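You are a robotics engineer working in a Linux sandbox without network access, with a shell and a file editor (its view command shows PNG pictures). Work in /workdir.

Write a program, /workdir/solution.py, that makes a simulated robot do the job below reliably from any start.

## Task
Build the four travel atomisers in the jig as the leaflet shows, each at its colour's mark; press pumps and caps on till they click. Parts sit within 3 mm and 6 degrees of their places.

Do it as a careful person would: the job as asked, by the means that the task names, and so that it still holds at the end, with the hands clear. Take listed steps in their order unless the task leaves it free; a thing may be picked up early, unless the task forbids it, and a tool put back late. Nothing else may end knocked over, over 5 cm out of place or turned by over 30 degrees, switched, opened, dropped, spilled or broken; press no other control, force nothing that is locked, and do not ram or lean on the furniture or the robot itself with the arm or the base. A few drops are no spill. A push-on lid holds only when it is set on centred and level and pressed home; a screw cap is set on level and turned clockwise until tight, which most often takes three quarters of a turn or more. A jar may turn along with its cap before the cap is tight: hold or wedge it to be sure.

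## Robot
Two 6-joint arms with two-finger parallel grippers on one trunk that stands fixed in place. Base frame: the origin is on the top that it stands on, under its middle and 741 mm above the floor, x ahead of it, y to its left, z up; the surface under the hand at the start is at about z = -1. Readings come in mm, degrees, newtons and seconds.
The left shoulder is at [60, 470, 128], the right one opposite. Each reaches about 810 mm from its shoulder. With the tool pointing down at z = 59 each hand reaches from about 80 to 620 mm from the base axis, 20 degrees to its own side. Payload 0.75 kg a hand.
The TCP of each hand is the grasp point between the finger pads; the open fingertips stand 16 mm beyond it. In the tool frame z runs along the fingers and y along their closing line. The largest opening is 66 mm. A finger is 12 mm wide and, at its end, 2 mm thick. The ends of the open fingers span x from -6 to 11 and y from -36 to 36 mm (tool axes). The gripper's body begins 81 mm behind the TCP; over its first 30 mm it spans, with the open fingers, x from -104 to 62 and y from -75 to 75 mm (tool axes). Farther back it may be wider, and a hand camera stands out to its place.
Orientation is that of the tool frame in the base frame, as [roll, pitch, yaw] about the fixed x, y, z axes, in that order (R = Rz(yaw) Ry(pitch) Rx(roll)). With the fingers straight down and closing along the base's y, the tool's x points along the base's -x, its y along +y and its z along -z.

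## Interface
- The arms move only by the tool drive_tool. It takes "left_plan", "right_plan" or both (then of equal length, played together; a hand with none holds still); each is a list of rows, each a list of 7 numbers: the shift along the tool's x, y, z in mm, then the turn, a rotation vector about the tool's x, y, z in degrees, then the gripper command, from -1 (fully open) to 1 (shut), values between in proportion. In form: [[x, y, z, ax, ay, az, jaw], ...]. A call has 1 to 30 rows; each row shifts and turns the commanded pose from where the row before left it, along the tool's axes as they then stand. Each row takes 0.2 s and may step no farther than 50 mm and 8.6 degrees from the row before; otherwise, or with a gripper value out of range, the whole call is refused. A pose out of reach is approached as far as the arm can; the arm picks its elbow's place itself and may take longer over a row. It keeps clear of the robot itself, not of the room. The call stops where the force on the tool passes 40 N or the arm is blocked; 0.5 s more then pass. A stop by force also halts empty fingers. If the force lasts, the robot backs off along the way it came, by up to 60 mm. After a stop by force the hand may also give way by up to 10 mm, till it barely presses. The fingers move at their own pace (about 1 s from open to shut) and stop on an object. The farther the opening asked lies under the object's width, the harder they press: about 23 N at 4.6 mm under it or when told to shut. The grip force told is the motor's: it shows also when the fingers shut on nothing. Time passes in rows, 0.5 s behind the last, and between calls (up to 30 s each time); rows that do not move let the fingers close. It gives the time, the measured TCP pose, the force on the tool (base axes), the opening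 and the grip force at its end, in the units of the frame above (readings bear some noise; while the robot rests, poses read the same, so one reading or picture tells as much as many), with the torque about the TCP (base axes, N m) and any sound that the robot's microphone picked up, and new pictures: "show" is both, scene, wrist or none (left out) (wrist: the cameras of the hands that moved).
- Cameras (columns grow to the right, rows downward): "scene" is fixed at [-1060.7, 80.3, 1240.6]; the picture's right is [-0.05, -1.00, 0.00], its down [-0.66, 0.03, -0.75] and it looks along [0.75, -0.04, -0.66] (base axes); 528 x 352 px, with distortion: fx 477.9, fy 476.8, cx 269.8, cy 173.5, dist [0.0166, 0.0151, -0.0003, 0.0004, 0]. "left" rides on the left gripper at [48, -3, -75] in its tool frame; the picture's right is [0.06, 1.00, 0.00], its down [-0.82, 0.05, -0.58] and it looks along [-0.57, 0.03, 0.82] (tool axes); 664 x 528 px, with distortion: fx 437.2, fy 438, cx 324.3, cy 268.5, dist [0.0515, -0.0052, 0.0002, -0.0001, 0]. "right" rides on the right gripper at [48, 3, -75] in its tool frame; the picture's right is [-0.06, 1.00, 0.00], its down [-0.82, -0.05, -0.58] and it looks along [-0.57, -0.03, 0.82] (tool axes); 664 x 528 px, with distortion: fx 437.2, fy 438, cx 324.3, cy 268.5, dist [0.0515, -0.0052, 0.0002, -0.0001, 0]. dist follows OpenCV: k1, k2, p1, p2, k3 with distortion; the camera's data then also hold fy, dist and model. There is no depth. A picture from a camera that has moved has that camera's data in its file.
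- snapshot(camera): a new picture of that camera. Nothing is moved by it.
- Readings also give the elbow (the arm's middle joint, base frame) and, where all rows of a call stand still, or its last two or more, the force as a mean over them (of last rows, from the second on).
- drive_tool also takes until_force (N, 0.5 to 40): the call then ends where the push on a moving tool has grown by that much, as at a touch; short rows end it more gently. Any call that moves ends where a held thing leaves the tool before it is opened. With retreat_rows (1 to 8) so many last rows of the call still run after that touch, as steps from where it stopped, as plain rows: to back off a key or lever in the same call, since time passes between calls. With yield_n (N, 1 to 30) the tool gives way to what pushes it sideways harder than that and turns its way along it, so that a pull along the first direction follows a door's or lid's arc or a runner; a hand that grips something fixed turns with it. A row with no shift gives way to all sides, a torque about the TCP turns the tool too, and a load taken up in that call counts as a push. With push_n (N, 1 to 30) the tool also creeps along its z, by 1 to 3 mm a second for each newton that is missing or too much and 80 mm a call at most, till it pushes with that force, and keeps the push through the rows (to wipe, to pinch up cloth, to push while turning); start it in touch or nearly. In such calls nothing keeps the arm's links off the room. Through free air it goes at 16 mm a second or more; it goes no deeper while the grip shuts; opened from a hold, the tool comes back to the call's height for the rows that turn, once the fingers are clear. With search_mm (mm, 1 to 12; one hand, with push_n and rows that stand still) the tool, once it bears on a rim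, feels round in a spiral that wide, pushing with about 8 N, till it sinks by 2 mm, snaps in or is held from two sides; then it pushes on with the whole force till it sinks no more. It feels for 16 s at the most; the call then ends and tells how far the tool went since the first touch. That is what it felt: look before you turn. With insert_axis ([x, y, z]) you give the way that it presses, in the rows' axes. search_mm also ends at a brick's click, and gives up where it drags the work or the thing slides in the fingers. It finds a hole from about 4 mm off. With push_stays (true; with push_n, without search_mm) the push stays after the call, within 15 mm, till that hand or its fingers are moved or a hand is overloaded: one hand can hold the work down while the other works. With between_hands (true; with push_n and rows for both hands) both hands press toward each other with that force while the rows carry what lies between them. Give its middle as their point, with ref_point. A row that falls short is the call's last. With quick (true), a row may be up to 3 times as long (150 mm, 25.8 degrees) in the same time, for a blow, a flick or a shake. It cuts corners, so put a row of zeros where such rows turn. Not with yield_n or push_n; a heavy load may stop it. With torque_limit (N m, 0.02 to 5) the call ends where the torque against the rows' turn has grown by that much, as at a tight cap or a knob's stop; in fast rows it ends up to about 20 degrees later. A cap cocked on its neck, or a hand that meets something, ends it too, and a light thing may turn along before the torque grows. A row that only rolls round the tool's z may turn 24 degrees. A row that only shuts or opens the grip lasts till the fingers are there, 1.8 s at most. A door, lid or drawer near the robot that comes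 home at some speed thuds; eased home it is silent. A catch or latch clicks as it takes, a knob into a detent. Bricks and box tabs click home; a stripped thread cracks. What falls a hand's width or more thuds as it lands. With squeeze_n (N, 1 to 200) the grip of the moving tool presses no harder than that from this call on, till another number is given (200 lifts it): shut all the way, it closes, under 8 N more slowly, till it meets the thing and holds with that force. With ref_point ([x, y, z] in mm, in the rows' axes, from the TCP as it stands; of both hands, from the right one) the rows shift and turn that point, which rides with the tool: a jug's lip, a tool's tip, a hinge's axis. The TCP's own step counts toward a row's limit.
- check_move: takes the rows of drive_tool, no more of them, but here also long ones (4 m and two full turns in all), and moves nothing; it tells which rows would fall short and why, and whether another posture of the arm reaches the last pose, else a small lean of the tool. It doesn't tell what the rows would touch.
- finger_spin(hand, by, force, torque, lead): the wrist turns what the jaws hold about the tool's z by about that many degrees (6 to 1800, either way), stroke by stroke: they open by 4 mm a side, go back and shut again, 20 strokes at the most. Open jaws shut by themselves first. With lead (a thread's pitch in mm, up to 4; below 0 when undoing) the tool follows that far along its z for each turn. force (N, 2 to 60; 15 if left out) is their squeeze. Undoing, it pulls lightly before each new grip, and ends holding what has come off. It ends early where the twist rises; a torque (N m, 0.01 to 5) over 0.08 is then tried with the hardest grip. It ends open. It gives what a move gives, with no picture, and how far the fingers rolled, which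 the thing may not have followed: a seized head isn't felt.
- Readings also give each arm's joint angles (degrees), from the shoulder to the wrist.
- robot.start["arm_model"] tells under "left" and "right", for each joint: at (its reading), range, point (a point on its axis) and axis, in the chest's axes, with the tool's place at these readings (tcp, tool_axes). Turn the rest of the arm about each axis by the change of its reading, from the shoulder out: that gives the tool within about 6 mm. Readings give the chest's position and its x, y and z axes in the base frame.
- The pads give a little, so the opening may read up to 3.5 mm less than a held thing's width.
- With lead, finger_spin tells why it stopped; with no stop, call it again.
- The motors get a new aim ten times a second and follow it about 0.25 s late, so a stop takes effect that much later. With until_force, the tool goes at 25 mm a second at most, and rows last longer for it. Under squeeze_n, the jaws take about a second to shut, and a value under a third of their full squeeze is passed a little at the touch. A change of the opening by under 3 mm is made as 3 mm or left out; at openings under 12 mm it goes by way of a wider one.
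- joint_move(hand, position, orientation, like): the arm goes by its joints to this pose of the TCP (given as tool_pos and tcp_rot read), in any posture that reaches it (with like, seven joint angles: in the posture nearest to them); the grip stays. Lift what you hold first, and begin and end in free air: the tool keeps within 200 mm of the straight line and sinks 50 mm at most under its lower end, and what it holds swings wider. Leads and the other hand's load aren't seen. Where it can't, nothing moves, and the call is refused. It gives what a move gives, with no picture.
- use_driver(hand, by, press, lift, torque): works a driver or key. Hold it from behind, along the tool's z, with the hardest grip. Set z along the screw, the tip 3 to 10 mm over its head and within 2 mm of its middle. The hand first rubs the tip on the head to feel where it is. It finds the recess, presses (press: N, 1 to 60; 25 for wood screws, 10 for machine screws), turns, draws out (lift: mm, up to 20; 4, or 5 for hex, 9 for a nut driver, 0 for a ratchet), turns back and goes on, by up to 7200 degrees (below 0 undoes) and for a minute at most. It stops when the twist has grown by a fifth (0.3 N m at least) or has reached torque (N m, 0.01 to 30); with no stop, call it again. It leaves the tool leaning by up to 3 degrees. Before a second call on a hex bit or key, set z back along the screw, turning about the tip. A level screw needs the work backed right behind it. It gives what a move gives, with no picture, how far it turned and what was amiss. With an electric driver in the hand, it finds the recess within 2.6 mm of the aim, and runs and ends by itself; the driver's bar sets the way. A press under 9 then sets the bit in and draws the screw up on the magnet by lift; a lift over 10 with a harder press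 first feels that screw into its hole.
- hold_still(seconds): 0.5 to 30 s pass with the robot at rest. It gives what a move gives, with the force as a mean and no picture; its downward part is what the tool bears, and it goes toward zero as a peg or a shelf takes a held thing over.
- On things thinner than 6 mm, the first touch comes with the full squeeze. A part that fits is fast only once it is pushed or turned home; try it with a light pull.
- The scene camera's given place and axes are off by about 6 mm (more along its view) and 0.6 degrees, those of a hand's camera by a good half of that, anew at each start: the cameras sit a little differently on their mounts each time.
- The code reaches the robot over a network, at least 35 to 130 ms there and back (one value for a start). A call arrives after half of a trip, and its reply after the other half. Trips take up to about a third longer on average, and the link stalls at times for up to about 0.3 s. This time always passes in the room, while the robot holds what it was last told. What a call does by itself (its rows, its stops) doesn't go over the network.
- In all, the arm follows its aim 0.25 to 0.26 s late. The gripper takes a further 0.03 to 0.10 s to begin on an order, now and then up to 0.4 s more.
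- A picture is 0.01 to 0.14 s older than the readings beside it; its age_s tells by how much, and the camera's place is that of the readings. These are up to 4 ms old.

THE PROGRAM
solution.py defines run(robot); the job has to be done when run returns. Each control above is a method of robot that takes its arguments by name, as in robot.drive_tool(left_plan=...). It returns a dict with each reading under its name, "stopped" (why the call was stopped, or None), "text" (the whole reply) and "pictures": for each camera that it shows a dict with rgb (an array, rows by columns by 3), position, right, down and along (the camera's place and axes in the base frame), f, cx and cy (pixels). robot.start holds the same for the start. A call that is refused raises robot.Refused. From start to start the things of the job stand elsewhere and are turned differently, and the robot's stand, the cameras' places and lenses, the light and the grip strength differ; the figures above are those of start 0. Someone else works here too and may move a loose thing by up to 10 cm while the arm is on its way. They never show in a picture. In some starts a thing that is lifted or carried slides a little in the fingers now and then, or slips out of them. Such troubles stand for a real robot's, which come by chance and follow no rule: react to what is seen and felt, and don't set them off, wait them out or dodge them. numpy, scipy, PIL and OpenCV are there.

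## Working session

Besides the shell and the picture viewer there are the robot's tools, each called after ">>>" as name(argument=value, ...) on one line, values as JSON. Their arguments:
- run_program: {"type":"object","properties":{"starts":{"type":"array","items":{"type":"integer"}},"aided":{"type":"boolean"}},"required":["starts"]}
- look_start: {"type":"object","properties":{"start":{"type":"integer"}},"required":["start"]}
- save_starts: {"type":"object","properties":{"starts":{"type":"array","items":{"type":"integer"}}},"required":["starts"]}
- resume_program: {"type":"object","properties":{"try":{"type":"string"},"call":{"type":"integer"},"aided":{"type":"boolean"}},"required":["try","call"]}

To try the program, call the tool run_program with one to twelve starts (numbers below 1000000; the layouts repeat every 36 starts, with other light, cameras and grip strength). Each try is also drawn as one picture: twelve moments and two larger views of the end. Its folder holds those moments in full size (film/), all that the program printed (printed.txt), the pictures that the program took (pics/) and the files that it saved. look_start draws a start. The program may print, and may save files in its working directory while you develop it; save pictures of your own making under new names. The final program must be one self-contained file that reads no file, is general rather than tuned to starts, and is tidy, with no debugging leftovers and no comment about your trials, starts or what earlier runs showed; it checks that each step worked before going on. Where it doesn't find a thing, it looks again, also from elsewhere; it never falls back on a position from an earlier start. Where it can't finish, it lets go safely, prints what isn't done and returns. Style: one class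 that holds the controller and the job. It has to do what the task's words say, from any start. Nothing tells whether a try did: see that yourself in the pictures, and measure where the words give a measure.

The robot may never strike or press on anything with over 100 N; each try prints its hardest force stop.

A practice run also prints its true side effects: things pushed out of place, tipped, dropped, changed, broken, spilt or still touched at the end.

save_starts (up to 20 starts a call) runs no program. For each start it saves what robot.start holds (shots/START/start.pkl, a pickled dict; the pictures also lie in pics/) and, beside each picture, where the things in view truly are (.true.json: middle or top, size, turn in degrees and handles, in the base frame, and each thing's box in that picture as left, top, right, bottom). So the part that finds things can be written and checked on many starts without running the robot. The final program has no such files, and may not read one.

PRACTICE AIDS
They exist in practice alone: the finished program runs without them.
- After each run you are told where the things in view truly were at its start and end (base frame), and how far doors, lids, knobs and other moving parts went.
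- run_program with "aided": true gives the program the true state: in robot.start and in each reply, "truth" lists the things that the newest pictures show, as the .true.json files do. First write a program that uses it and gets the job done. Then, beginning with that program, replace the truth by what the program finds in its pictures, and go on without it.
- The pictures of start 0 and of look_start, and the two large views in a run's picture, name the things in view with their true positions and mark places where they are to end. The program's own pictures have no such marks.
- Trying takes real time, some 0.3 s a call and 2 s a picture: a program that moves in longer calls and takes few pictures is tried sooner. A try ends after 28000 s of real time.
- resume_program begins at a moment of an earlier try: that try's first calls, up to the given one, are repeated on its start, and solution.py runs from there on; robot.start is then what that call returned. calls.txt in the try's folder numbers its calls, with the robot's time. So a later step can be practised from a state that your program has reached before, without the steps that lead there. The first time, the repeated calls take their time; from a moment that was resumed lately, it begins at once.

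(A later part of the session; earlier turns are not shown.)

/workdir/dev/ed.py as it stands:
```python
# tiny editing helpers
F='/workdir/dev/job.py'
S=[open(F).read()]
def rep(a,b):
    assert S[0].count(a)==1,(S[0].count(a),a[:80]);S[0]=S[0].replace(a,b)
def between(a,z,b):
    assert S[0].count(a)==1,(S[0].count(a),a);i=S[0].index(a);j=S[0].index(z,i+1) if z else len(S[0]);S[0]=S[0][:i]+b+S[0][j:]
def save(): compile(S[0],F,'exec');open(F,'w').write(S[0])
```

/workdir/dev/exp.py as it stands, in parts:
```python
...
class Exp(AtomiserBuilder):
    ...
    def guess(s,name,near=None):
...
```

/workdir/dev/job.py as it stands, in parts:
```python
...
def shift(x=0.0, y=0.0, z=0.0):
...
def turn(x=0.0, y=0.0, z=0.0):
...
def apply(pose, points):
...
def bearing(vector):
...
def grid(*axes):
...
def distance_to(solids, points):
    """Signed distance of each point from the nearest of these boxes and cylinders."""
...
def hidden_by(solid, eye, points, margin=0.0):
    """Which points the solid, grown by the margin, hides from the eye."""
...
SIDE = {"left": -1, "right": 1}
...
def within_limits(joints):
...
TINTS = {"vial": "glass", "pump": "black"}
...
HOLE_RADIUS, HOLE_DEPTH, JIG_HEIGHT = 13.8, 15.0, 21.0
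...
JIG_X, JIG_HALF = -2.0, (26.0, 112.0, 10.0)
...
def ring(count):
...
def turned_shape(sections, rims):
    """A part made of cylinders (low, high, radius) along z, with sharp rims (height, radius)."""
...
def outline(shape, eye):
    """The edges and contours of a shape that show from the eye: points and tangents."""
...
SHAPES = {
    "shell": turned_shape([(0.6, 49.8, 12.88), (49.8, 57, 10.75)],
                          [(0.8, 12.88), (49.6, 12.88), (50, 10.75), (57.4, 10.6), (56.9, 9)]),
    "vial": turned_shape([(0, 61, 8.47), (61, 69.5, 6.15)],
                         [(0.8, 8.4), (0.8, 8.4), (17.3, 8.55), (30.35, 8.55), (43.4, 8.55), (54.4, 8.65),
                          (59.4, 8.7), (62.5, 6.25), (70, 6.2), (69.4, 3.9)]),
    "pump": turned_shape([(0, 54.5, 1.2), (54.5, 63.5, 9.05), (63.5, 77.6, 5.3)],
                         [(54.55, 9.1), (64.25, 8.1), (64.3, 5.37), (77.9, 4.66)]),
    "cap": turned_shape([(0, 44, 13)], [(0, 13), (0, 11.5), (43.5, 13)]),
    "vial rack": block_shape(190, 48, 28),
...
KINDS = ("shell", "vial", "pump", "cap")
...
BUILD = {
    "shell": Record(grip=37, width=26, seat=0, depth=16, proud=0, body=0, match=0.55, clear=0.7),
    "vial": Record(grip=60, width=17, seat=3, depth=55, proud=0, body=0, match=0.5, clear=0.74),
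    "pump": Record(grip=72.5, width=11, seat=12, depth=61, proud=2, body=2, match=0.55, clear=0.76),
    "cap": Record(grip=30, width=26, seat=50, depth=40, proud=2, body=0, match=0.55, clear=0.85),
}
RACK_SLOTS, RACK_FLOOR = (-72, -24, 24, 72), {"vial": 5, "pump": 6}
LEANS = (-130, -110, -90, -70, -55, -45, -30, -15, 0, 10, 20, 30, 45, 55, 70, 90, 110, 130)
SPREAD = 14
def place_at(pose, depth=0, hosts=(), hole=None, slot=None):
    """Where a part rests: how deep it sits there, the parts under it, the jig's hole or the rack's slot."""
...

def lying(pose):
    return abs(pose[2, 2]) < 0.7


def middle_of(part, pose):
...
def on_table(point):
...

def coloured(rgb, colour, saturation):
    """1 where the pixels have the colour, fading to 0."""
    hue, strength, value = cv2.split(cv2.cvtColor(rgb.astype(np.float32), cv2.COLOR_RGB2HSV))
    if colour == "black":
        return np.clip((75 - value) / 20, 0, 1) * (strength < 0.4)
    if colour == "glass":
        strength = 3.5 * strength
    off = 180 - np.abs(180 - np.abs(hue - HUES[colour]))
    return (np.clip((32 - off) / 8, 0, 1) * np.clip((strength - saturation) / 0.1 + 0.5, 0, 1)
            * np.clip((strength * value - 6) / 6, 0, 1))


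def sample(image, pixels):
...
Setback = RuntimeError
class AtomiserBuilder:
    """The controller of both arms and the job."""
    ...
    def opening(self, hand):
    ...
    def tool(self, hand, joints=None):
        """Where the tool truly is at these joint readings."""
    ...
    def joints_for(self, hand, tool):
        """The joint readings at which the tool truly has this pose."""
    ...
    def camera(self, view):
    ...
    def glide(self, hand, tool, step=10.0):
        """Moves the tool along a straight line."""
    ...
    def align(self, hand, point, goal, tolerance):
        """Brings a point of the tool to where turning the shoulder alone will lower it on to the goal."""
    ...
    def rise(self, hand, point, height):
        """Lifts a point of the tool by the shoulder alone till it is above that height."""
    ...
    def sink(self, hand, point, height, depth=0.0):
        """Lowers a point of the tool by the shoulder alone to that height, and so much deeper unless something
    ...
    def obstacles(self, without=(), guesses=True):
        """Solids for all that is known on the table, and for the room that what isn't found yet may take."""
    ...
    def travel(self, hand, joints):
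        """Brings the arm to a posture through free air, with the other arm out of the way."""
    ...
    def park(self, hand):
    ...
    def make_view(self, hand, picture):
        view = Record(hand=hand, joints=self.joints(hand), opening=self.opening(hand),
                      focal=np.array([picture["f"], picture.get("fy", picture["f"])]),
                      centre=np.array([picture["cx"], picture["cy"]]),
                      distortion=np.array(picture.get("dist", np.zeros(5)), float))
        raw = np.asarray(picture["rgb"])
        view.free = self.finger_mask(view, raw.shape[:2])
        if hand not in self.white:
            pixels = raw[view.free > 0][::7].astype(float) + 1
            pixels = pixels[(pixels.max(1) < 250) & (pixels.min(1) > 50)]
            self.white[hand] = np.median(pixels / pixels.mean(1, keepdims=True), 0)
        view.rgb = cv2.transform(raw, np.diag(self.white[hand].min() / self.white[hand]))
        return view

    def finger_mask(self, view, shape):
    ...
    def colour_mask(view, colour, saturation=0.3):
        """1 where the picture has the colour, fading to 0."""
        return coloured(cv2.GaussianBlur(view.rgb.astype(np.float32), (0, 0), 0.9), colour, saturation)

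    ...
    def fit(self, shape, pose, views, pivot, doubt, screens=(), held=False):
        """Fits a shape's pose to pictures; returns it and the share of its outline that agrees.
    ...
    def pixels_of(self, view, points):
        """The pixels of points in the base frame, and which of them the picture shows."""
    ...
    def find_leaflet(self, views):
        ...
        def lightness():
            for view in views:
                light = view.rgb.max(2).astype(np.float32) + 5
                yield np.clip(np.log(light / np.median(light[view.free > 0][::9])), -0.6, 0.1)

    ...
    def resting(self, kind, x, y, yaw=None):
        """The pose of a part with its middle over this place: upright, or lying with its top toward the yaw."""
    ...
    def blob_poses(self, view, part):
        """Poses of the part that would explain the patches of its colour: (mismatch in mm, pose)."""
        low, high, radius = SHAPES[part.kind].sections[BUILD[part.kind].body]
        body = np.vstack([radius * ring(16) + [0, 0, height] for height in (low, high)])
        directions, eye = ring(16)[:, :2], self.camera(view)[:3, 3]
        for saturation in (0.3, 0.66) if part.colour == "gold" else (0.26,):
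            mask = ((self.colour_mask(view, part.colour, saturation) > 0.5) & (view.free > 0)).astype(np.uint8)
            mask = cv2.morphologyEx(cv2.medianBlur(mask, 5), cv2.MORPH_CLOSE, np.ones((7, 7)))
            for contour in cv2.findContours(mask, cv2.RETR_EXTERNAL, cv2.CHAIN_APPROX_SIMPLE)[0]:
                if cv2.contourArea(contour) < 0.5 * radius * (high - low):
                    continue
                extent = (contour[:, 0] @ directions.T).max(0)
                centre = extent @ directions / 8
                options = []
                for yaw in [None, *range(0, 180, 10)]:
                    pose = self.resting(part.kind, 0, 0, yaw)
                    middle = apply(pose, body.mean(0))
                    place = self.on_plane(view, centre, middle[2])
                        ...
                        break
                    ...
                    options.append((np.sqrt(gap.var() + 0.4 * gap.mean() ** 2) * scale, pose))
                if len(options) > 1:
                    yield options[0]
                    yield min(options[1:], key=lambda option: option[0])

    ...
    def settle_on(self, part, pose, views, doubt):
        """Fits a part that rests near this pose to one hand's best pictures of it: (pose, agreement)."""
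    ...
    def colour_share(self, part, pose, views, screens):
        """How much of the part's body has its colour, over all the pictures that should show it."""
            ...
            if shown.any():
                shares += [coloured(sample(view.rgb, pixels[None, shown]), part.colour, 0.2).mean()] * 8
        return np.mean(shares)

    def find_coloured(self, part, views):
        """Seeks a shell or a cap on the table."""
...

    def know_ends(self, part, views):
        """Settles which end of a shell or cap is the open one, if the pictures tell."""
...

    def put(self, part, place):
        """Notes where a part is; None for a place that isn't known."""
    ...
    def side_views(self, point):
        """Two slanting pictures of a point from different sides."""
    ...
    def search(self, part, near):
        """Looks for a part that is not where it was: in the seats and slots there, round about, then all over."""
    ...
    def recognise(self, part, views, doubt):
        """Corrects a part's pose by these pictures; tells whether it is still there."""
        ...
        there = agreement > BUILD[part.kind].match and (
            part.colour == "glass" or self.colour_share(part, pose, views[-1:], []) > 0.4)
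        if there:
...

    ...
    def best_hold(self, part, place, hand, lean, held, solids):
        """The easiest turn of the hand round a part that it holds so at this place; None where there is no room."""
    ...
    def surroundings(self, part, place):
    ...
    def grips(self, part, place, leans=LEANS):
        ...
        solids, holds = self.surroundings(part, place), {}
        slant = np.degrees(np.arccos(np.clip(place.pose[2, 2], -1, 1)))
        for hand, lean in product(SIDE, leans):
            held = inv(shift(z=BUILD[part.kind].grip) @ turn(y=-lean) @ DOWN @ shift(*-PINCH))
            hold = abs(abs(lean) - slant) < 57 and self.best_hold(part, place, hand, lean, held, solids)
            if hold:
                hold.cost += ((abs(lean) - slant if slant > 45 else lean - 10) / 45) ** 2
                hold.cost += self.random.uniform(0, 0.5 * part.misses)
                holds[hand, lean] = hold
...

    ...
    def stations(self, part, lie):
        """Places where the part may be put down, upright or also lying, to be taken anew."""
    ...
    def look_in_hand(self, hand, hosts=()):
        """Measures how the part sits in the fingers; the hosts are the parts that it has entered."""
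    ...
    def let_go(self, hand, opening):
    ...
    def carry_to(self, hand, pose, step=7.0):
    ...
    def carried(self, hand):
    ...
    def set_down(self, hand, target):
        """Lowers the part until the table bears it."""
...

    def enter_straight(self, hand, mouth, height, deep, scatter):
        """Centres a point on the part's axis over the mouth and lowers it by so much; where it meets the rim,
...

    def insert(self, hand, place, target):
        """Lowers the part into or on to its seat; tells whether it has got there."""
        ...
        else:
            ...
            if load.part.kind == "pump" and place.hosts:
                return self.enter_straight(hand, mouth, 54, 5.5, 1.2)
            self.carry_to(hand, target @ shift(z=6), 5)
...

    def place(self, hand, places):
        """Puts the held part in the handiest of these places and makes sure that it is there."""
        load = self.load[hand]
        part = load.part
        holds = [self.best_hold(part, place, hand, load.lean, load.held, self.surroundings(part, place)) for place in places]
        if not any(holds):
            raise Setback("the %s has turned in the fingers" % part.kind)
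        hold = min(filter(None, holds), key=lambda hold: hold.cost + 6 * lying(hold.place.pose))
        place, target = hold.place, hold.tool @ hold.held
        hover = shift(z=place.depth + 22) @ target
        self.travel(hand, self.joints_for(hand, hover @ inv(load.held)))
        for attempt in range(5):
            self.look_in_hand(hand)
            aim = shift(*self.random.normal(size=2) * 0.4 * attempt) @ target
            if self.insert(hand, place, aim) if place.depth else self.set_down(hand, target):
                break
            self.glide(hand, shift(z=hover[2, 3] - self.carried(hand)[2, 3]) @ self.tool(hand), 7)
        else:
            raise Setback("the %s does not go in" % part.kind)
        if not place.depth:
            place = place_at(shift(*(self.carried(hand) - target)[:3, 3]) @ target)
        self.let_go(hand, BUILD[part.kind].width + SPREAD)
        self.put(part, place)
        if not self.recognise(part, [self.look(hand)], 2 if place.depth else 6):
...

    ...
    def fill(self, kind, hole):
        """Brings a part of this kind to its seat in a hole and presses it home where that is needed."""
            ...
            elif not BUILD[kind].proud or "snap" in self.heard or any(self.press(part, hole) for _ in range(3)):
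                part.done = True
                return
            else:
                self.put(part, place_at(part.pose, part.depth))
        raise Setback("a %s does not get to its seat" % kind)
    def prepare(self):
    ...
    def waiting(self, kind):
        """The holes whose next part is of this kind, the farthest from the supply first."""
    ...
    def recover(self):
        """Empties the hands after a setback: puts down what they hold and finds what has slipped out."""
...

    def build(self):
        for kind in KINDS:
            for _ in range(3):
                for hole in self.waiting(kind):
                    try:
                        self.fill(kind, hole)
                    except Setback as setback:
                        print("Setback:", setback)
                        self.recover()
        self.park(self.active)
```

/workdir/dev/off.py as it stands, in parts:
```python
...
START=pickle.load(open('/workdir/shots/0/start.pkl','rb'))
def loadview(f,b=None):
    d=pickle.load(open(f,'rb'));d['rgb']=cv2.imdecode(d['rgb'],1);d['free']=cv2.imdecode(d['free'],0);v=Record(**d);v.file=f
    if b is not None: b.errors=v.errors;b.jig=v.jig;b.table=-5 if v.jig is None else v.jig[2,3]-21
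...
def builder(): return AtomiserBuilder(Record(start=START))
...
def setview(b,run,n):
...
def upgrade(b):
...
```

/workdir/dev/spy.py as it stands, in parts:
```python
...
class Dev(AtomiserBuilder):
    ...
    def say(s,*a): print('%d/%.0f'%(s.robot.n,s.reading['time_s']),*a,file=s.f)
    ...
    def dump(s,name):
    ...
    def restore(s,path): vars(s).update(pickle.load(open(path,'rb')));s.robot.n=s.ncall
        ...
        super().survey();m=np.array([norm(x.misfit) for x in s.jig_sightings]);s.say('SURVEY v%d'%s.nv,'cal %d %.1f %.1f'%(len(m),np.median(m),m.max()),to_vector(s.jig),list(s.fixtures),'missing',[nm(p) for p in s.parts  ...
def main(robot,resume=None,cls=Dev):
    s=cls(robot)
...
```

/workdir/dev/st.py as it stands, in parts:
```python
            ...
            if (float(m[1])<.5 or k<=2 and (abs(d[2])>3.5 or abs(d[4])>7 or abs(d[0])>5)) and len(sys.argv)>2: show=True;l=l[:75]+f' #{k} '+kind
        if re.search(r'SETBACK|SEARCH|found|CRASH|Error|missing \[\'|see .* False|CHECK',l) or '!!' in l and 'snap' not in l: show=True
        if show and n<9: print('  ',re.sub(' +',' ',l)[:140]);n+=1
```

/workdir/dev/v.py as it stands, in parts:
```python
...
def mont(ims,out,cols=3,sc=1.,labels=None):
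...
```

```bash
cd /workdir/dev; cat > e3.py <<'E'
from ed import *
rep('turned_shape([(0, 44, 13)], [(0, 13), (0, 11.5), (43.5, 13)])','turned_shape([(0, 42.8, 13), (42.8, 44, 11.87)], [(0, 13), (0, 11.6), (41.35, 13), (44.05, 11.87)])')
rep("clear=0.85","clear=0.78")
save()
E
python e3.py; export OMP_NUM_THREADS=1; python t9.py cap > /tmp/1.txt &
cat > t12.py <<'E'
from off import *
import re
b=builder()
for run in sorted(glob.glob('/workdir/runs/029_start*/')):
    X=[]
    for l in open(run+'log.txt'):
        m=re.search(r'see v(\d+)  pump .*\] \[(.*?)\]/',l)
        if m:
            v=loadview(f'{run}views/{int(m[1]):03d}.pkl',b);c=np.array(m[2].split(),float)+[0,0,-39]
            px,sh=b.pixels_of(v,c+grid([-2.4,0,2.4],[-2.4,0,2.4],np.linspace(67.5,73.6,5)));val=sample(v.rgb,px[None,sh])[0].max(1)
            L=np.median(v.rgb.max(2)[v.free>0]);X.append([L,*np.percentile(val,[25,50])/L,np.median(v.rgb.max(2)[v.free==0])/L])
    X=np.array(X);print(run[-8:],X.min(0),X.max(0))
E
python t12.py; wait; cat /tmp/1.txt; cat det.py
```

```text
_start0/ [ 102.      0.15    0.16    0.19] [ 164.      0.27    0.29    0.24]
_start1/ [ 135.      0.16    0.18    0.16] [ 194.      0.22    0.38    0.19]
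start10/ [ 152.      0.12    0.14    0.22] [ 184.      0.21    0.24    0.23]
start11/ [ 131.      0.16    0.17    0.24] [ 148.      0.24    0.24    0.26]
start13/ [ 132.      0.19    0.19    0.24] [ 164.      0.28    0.29    0.29]
_start2/ [ 134.      0.17    0.19    0.19] [ 170.      0.26    0.38    0.25]
_start4/ [ 151.      0.15    0.16    0.15] [ 200.      0.22    0.38    0.22]
_start5/ [ 123.      0.15    0.18    0.2 ] [ 158.      0.28    0.44    0.25]
_start6/ [ 135.      0.18    0.19    0.2 ] [ 168.      0.26    0.44    0.22]
_start7/ [ 120.      0.17    0.19    0.24] [ 158.      0.27    0.46    0.27]
_start8/ [ 129.      0.16    0.16    0.19] [ 170.      0.23    0.42    0.25]
_start9/ [ 137.      0.19    0.21    0.23] [ 218.      0.53    0.57    0.31]
53.69222617149353 259
cap ag [ 0.65  0.78  0.88  0.91  0.94] err new [ 0.34  0.99  2.41] old [ 0.56  2.37  5.  ] tube [-0. -0.  0.  0.  0.] k1 swing -0.12979198297497102
   029_start1 158 1 0.90 -2.4 [-1.08 -0.17  0.77 -0.56 -2.31 -0.  ]
   029_start10 166 1 0.92 -2.2 [-1.14 -0.28  0.98 -0.3  -2.34 -0.01]
   029_start4 130 2 0.94 2.3 [ 0.05  0.03  0.4  -0.1  -2.56 -0.01]
   029_start6 115 2 0.98 2.4 [ 0.2   0.05  0.01 -0.07 -0.4  -0.  ]
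   026_start3 143 1 0.95 -2.2 [-1.07  0.08  0.9  -0.3  -2.28 -0.  ]
from off import *
for r in RUNS:
    b,V,T=loadrun(r);out=[];b.say=lambda *a:out.extend(a[1:]);t0=time.time();b.depths=[]
    b.find_leaflet(V);b.find_rack('pump rack',V);b.find_rack('vial rack',V)
    print(r,*out,len(b.fixtures))
    for k in('shell','cap'):
        o=[]
        for c in COLOURS:
            p=Record(kind=k,colour=c,pose=None);F=b.find_coloured(p,V);t=T[c+' '+k]['centre'];b.parts.append(p)
            ok=[norm(apply(P,[0,0,SHAPES[k].length/2])-t)<8 for a,P,m,n in F]
            if any(ok):p.pose=F[ok.index(True)][1]
            o.append(' '.join('%s%d/%d'%('*' if g else '',a*100,n*100) for g,(a,P,m,n) in zip(ok,F[:2])))
        print('   ',' | '.join(o))
    pickle.dump((b.parts,b.fixtures),open(f'../runs/{r}/found.pkl','wb'))
```

```bash
cd /workdir/dev; cat > t13.py <<'E'
from off import *
b=builder();ims=[];lab=[];L=[]
for r,rng in(('026_start0',range(200,300)),('026_start6',range(200,300))):
    got={}
    for n in rng:
        f=f'/workdir/runs/{r}/views/{n:03d}.pkl'
        if not os.path.exists(f): continue
        d=pickle.load(open(f,'rb'))
        for t in d['truth'] or []:
            if t['name']=='spray pump' and t['tilt']>60 and d['tag']=='look_at':
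                v=loadview(f,b);px,sh=b.pixels_of(v,np.array([t['centre']],float)+np.vstack([[0,0,0],30*ring(4)]));dist=norm(b.camera(v)[:3,3]-t['centre'])
                if sh.all() and dist<420: got.setdefault(tuple(int(x) for x in t['centre'])+(t['tilt'],),[]).append((int(dist),n,px[0].astype(int)))
    for k,g in got.items():
        g.sort(key=lambda x:x[0]);print(r,k,[x[:2] for x in g[:8]]);L.append((r,k,[x[1] for x in g]))
        for dist,n,c in g[:3]:
            v=loadview(f'/workdir/runs/{r}/views/{n:03d}.pkl');im=np.pad(v.rgb,((90,90),(90,90),(0,0)));ims.append(im[c[1]:c[1]+180,c[0]:c[0]+180]);lab.append(n)
mont(ims,'/tmp/a.png',6,1.3,lab);pickle.dump(L,open('lyingpumps.pkl','wb'))
E
python t13.py
```

```text
026_start0 (167, -27, 8, 90) [(350, 261), (353, 275), (359, 201), (363, 209), (365, 284), (372, 276)]
026_start0 (259, 254, 8, 90) [(335, 254), (374, 258), (381, 265)]
026_start6 (365, 132, 7, 87) [(343, 246), (343, 252), (396, 273), (403, 240), (410, 244), (410, 272), (418, 204)]
026_start6 (110, 65, 8, 90) [(332, 247), (343, 268), (356, 240), (379, 248), (392, 269), (397, 204), (398, 261), (407, 246)]
```

View /tmp/a.png

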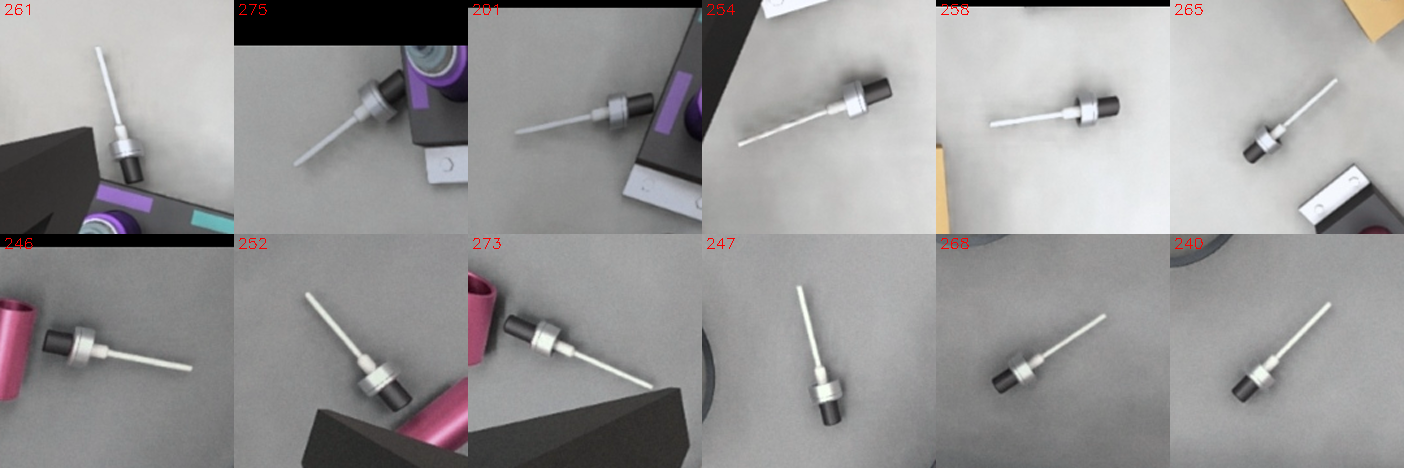

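```bash
cd /workdir/dev; cat > e4.py <<'E'
from ed import *
rep("turned_shape([(0, 54.5, 1.2), (54.5","turned_shape([(0, 46, 1.2), (46, 54.5, 2.8), (54.5")
rep("body=2, match","body=3, match")
between('def coloured(','    if colour == "glass"','''def coloured(view, rgb, colour, saturation):
    """1 where these pixels of a picture have the colour, fading to 0."""
    hue, strength, value = cv2.split(cv2.cvtColor(rgb.astype(np.float32), cv2.COLOR_RGB2HSV))
    if colour == "black":
        return np.clip((0.62 - value / view.light) / 0.14, 0, 1) * (strength < 0.4)
''')
rep("return coloured(cv2.GaussianBlur","return coloured(view, cv2.GaussianBlur")
rep("[coloured(sample(view.rgb","[coloured(view, sample(view.rgb")
rep('''self.white[hand]))
        return view''','''self.white[hand]))
        view.light = np.median(view.rgb[view.free > 0][::9].max(1))
        return view''')
rep('''                light = view.rgb.max(2).astype(np.float32) + 5
                yield np.clip(np.log(light / np.median(light[view.free > 0][::9])), -0.6, 0.1)''',
'''                yield np.clip(np.log((view.rgb.max(2) + 5.0) / (view.light + 5)), -0.6, 0.1).astype(np.float32)''')
rep('''            mask = cv2.morphologyEx(cv2.medianBlur''','''            if part.colour == "black":
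                corners = apply(self.jig, grid(*[[-half - 1, half + 1] for half in JIG_HALF]) + [JIG_X, 0, -10])
                cv2.fillConvexPoly(mask, cv2.convexHull(np.clip(self.pixels_of(view, corners)[0], -9999, 9999).astype(np.int32)), 0)
            mask = cv2.morphologyEx(cv2.medianBlur''')
between('    def find_coloured(','    def know_ends','''    def fit_patch(self, kind, pose, centre, views):
        """The best fit of a part of this kind that stands or lies as the pose does, with its body at the centre."""
        if not lying(pose):
            return self.settle_on(Record(kind=kind), pose, views, 5)
        low, high, _ = SHAPES[kind].sections[BUILD[kind].body]
        guesses = [self.resting(kind, *centre[:2], bearing(pose[:3, 2]) + yaw) @ shift(z=(SHAPES[kind].length - low - high) / 2)
                   for yaw in range(0, 360, 15 if kind == "pump" else 180)]
        return max((self.settle_on(Record(kind=kind), guess, views, 5) for guess in guesses), key=lambda fit: fit[1])

    def find_coloured(self, part, views):
        """Seeks a part on the table by its colour and its outline."""
        (low, high, radius), solids = SHAPES[part.kind].sections[BUILD[part.kind].body], self.obstacles([part], guesses=False)
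        guesses = [(*each, self.camera(view)[:3, 3]) for view in views for each in self.blob_poses(view, part)]
        tried, best = [], 0.45
        for mismatch, pose, eye in sorted(guesses, key=lambda guess: guess[0]):
            centre = apply(pose, [[0, 0, (low + high) / 2]])
            if (mismatch > 3 or len(tried) > 5 or any(norm(centre - other) < 7 for other in tried)
                    or not on_table(centre[0]) or distance_to(solids, centre)[0] < 0.6 * radius
                    or any(hidden_by(solid, eye, centre)[0] for solid in solids)
                    or self.colour_share(part, pose, views, solids) < 0.55):
                continue
            tried.append(centre)
            fits = {kind: self.fit_patch(kind, pose, centre[0], views)
                    for kind in KINDS if TINTS.get(kind) == TINTS.get(part.kind)}
            pose, agreement = fits[part.kind]
            usual = lying(pose) != (part.kind == "shell")
            merit = agreement - 0.1 * (not usual) - 2 * max(0, max(fit[1] for fit in fits.values()) - agreement - 0.1 * usual)
            if merit > best:
                best, part.pose, part.depth, part.sure = merit, pose, 0, part.kind in TINTS

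''')
rep('''                if len(options) > 1:
                    yield options[0]
''','''                if len(options) > 1:
                    yield from options[:part.kind != "pump"]
''')
rep('''part.colour == "glass" or self.colour_share''','''part.kind in TINTS or self.colour_share''')
rep("LEANS = (-130, -110, -90, -70, -55, -45, -30, -15, 0, 10, 20, 30, 45,","LEANS = (-130, -110, -90, -70, -55, -45, -32, -15, 0, 10, 18, 25, 32, 45,")
rep('''                hold.cost += self.random.uniform(0, 0.5 * part.misses)''','''                hold.cost += 0.4 * (part.kind in RACK_FLOOR and lean > 25) + self.random.uniform(0, 0.5 * part.misses)''')
between('    def enter_straight(','    def insert(','''    def enter_straight(self, hand, mouth, height, deep, scatter, hosts=()):
        """Centres a point on the part's axis over the mouth and lowers it by so much; where it meets the rim,
        lifts it, sees whether it has moved in the fingers and tries beside that spot."""
        self.carry_to(hand, mouth @ shift(z=3.5 - height), 5)
        offsets = scatter * ring(4)[[0, 2, 1, 3]] @ turn(z=self.random.uniform(0, 360))[:3, :3]
        for offset in [np.zeros(3), np.zeros(3), *offsets]:
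            point = apply(self.load[hand].held, [0, 0, height])
            self.rise(hand, point, mouth[2, 3] + 1.5)
            self.align(hand, point, mouth[:3, 3] + offset, 0.7)
            if self.sink(hand, point, mouth[2, 3], deep) < deep - 2.7:
                return True
            self.rise(hand, point, mouth[2, 3] + 2.5)
            self.look_in_hand(hand, hosts)
            if slant(self.carried(hand)) > 5:
                break
        return False

''')
rep("return self.enter_straight(hand, mouth, 54, 5.5, 1.2)","return self.enter_straight(hand, mouth, 54, 5.5, 1.2, place.hosts)")
rep('''def lying(pose):
    return abs(pose[2, 2]) < 0.7
''','''def slant(pose):
    return np.degrees(np.arccos(np.clip(pose[2, 2], -1, 1)))


def lying(pose):
    return 45 < slant(pose) < 135
''')
rep('''        slant = np.degrees(np.arccos(np.clip(place.pose[2, 2], -1, 1)))
''','''        tilt = slant(place.pose)
''')
rep("abs(abs(lean) - slant) < 57","abs(abs(lean) - tilt) < 57")
rep("(abs(lean) - slant if slant > 45","(abs(lean) - tilt if tilt > 45")
between('    def place(self','        if not place.depth:','''    def place(self, hand, places):
        """Puts the held part in the handiest of these places and makes sure that it is there."""
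        load = self.load[hand]
        part = load.part
        for attempt in range(6):
            holds = [self.best_hold(part, place, hand, load.lean, load.held, self.surroundings(part, place))
                     for place in places]
            if not any(holds):
                raise Setback("the %s has turned in the fingers" % part.kind)
            hold = min(filter(None, holds), key=lambda hold: hold.cost + 6 * lying(hold.place.pose))
            place, target = hold.place, hold.tool @ hold.held
            hover = shift(z=place.depth + 22) @ target
            self.travel(hand, self.joints_for(hand, hover @ inv(load.held)))
            self.look_in_hand(hand)
            if slant(inv(hold.held) @ load.held) > 6:
                continue
            aim = shift(*self.random.normal(size=2) * 0.3 * attempt) @ target
            if self.insert(hand, place, aim) if place.depth else self.set_down(hand, target):
                break
            self.glide(hand, shift(z=hover[2, 3] - self.carried(hand)[2, 3]) @ self.tool(hand), 7)
        else:
            raise Setback("the %s does not go in" % part.kind)
''')
between('    def build(self):',None,'''    def build(self):
        for kind in KINDS:
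            for _ in range(3):
                for hole in self.waiting(kind):
                    try:
                        self.fill(kind, hole)
                    except Setback as setback:
                        print("Setback:", setback)
                        self.recover()

    def review(self):
        """Looks at the top part of each stack; tells whether all of them are still in their seats."""
        intact = True
        for hole, stack in enumerate(list(self.stacks)):
            if stack and stack[-1].done:
                part, seat = stack[-1], place_at(stack[-1].pose, stack[-1].depth, hole=hole)
                if not self.recognise(part, self.side_views(middle_of(part, part.pose)), 3):
                    self.search(part, seat.pose[:3, 3])
                    if part.pose is None or norm((part.pose - seat.pose)[:3, 3]) < 4:
                        self.put(part, seat)
                        part.done = True
                    intact &= part.done
        return intact

    def withdraw(self):
        """Lets go of what the hands still hold, low over the table, and brings them clear of the work."""
        for hand in sorted(SIDE, key=lambda hand: hand != self.active):
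            try:
                if self.load[hand]:
                    self.abandon(hand)
                self.park(hand)
            except (Setback, self.robot.Refused) as setback:
                print("Setback:", setback)
                self.let_go(hand, self.opening(hand) + SPREAD)

    def abandon(self, hand):
        """Lowers a part that no place will take on to a free spot of the table, as it is held."""
        part, pose = self.load[hand].part, self.carried(hand)
        bottom = apply(pose, np.vstack([SHAPES[part.kind].points, np.zeros(3)]))[:, 2].min()
        for place in self.stations(part, True):
            move = shift(*(middle_of(part, place.pose) - middle_of(part, pose))[:2], self.table - bottom)
            above = self.joints_for(hand, shift(z=25) @ move @ self.tool(hand))
            if not place.depth and within_limits(above):
                self.travel(hand, above)
                self.set_down(hand, move @ pose)
                break
        self.let_go(hand, BUILD[part.kind].width + SPREAD)

    def report(self):
        for hole, stack in enumerate(self.stacks):
            lacking = KINDS[sum(part.done for part in stack):]
            name = self.marks[hole] if self.marks else "number %d" % (hole + 1)
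            print("Atomiser %s: %s" % (name, "not done, it lacks: " + ", ".join(lacking) if lacking else "built"))

    def run(self):
        try:
            self.prepare()
            for _ in range(2):
                self.build()
                if self.review():
                    break
        except (Setback, self.robot.Refused) as setback:
            print("Setback:", setback)
        self.withdraw()
        self.report()


def run(robot):
    AtomiserBuilder(robot).run()
''')
rep('''                part.done = True
                return
''','''                part.done = True
                part.pose[2, 3] = self.jig[2, 3] - HOLE_DEPTH + BUILD[kind].seat
                return
''')
save()
E
python e4.py
sed -i "s/v=Record(\*\*d);v.file=f/v=Record(**d);v.file=f;v.light=np.median(v.rgb[v.free>0][::9].max(1))/" off.py
cat > t14.py <<'E'
from off import *
class B(AtomiserBuilder):
    def fit_patch(s,k,p,c,v):
        r=super().fit_patch(k,p,c,v);s.o.append('%s:%.2f'%(middle_of(Record(kind=k),r[0])[:2].astype(int),r[1]));return r
for r,k,N in pickle.load(open('lyingpumps.pkl','rb')):
    for ns in (N[:2],N[1:3],N[2:3]):
        b=B(Record(start=START));b.o=[];V=[setview(b,r,n) for n in ns];upgrade(b);p=Record(kind='pump',colour='black',pose=None);t0=time.time()
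        b.find_coloured(p,V);print(r,k,ns,p.pose is not None and middle_of(p,p.pose),*b.o,'%.1fs'%(time.time()-t0))
E
python t14.py
```

```text
026_start0 (167, -27, 8, 90) [261, 275] [165.4  -28.58   7.54] [165 -28]:0.86 1.2s
026_start0 (167, -27, 8, 90) [275, 201] [164.46 -28.06   5.92] [164 -28]:0.77 2.0s
026_start0 (167, -27, 8, 90) [201] [164.23 -27.75   7.43] [164 -27]:0.94 1.1s
026_start0 (259, 254, 8, 90) [254, 258] [ 259.99  252.06    7.77] [ 259  252]:0.90 1.6s
026_start0 (259, 254, 8, 90) [258, 265] [ 259.87  252.08    7.95] [164 -30]:0.86 [ 259  252]:0.95 2.6s
026_start0 (259, 254, 8, 90) [265] [ 259.63  251.95    7.5 ] [164 -30]:0.86 [ 259  251]:0.94 1.9s
026_start6 (365, 132, 7, 87) [246, 252] [ 110.67   63.68   11.23] [ 365  131]:0.88 [ 110   63]:0.97 2.8s
026_start6 (365, 132, 7, 87) [252, 273] False 0.0s
026_start6 (365, 132, 7, 87) [273] False 0.0s
026_start6 (110, 65, 8, 90) [247, 268] [ 109.41   62.46    9.63] [ 366  131]:0.76 [ 109   62]:0.95 2.9s
026_start6 (110, 65, 8, 90) [268, 240] [ 109.33   62.51   10.25] [ 365  131]:0.77 [ 109   62]:0.96 3.6s
026_start6 (110, 65, 8, 90) [240] [ 364.52  131.26   10.41] [ 364  131]:0.80 1.0s
```

```bash
cd /workdir/dev; python - <<'E'
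s=open('spy.py').read();i=s.index('def main(')
s=s[:i]+'''    def prepare(s):
        if s.resume: s.restore('/workdir/runs/'+s.resume+'.pkl');s.recover()
        else: super().prepare();s.dump('ready')
    def review(s):
        s.say('REVIEW');r=super().review();s.say('  review',r);return r
    def abandon(s,h): s.say('CHECK abandon');super().abandon(h)
def main(robot,resume=None,cls=Dev):
    s=cls(robot);s.resume=resume;job.print=lambda *a:s.say('PRINT',*a)
    try: s.run()
    except Exception: s.say('CRASH',traceback.format_exc()[-900:])
    s.say('END',[sum(p.done for p in st) for st in s.stacks])
'''
open('spy.py','w').write(s)
s=open('st.py').read().replace("SETBACK|","PRINT Setback|");open('st.py','w').write(s)
E
cat ../solution.py; python -c "import spy"; python -m pyflakes job.py 2>&1 | head
```

```text
import sys; sys.path.insert(0,'/workdir/dev')
from spy import *
def run(robot): main(robot)
python3.13: No module named pyflakes
```

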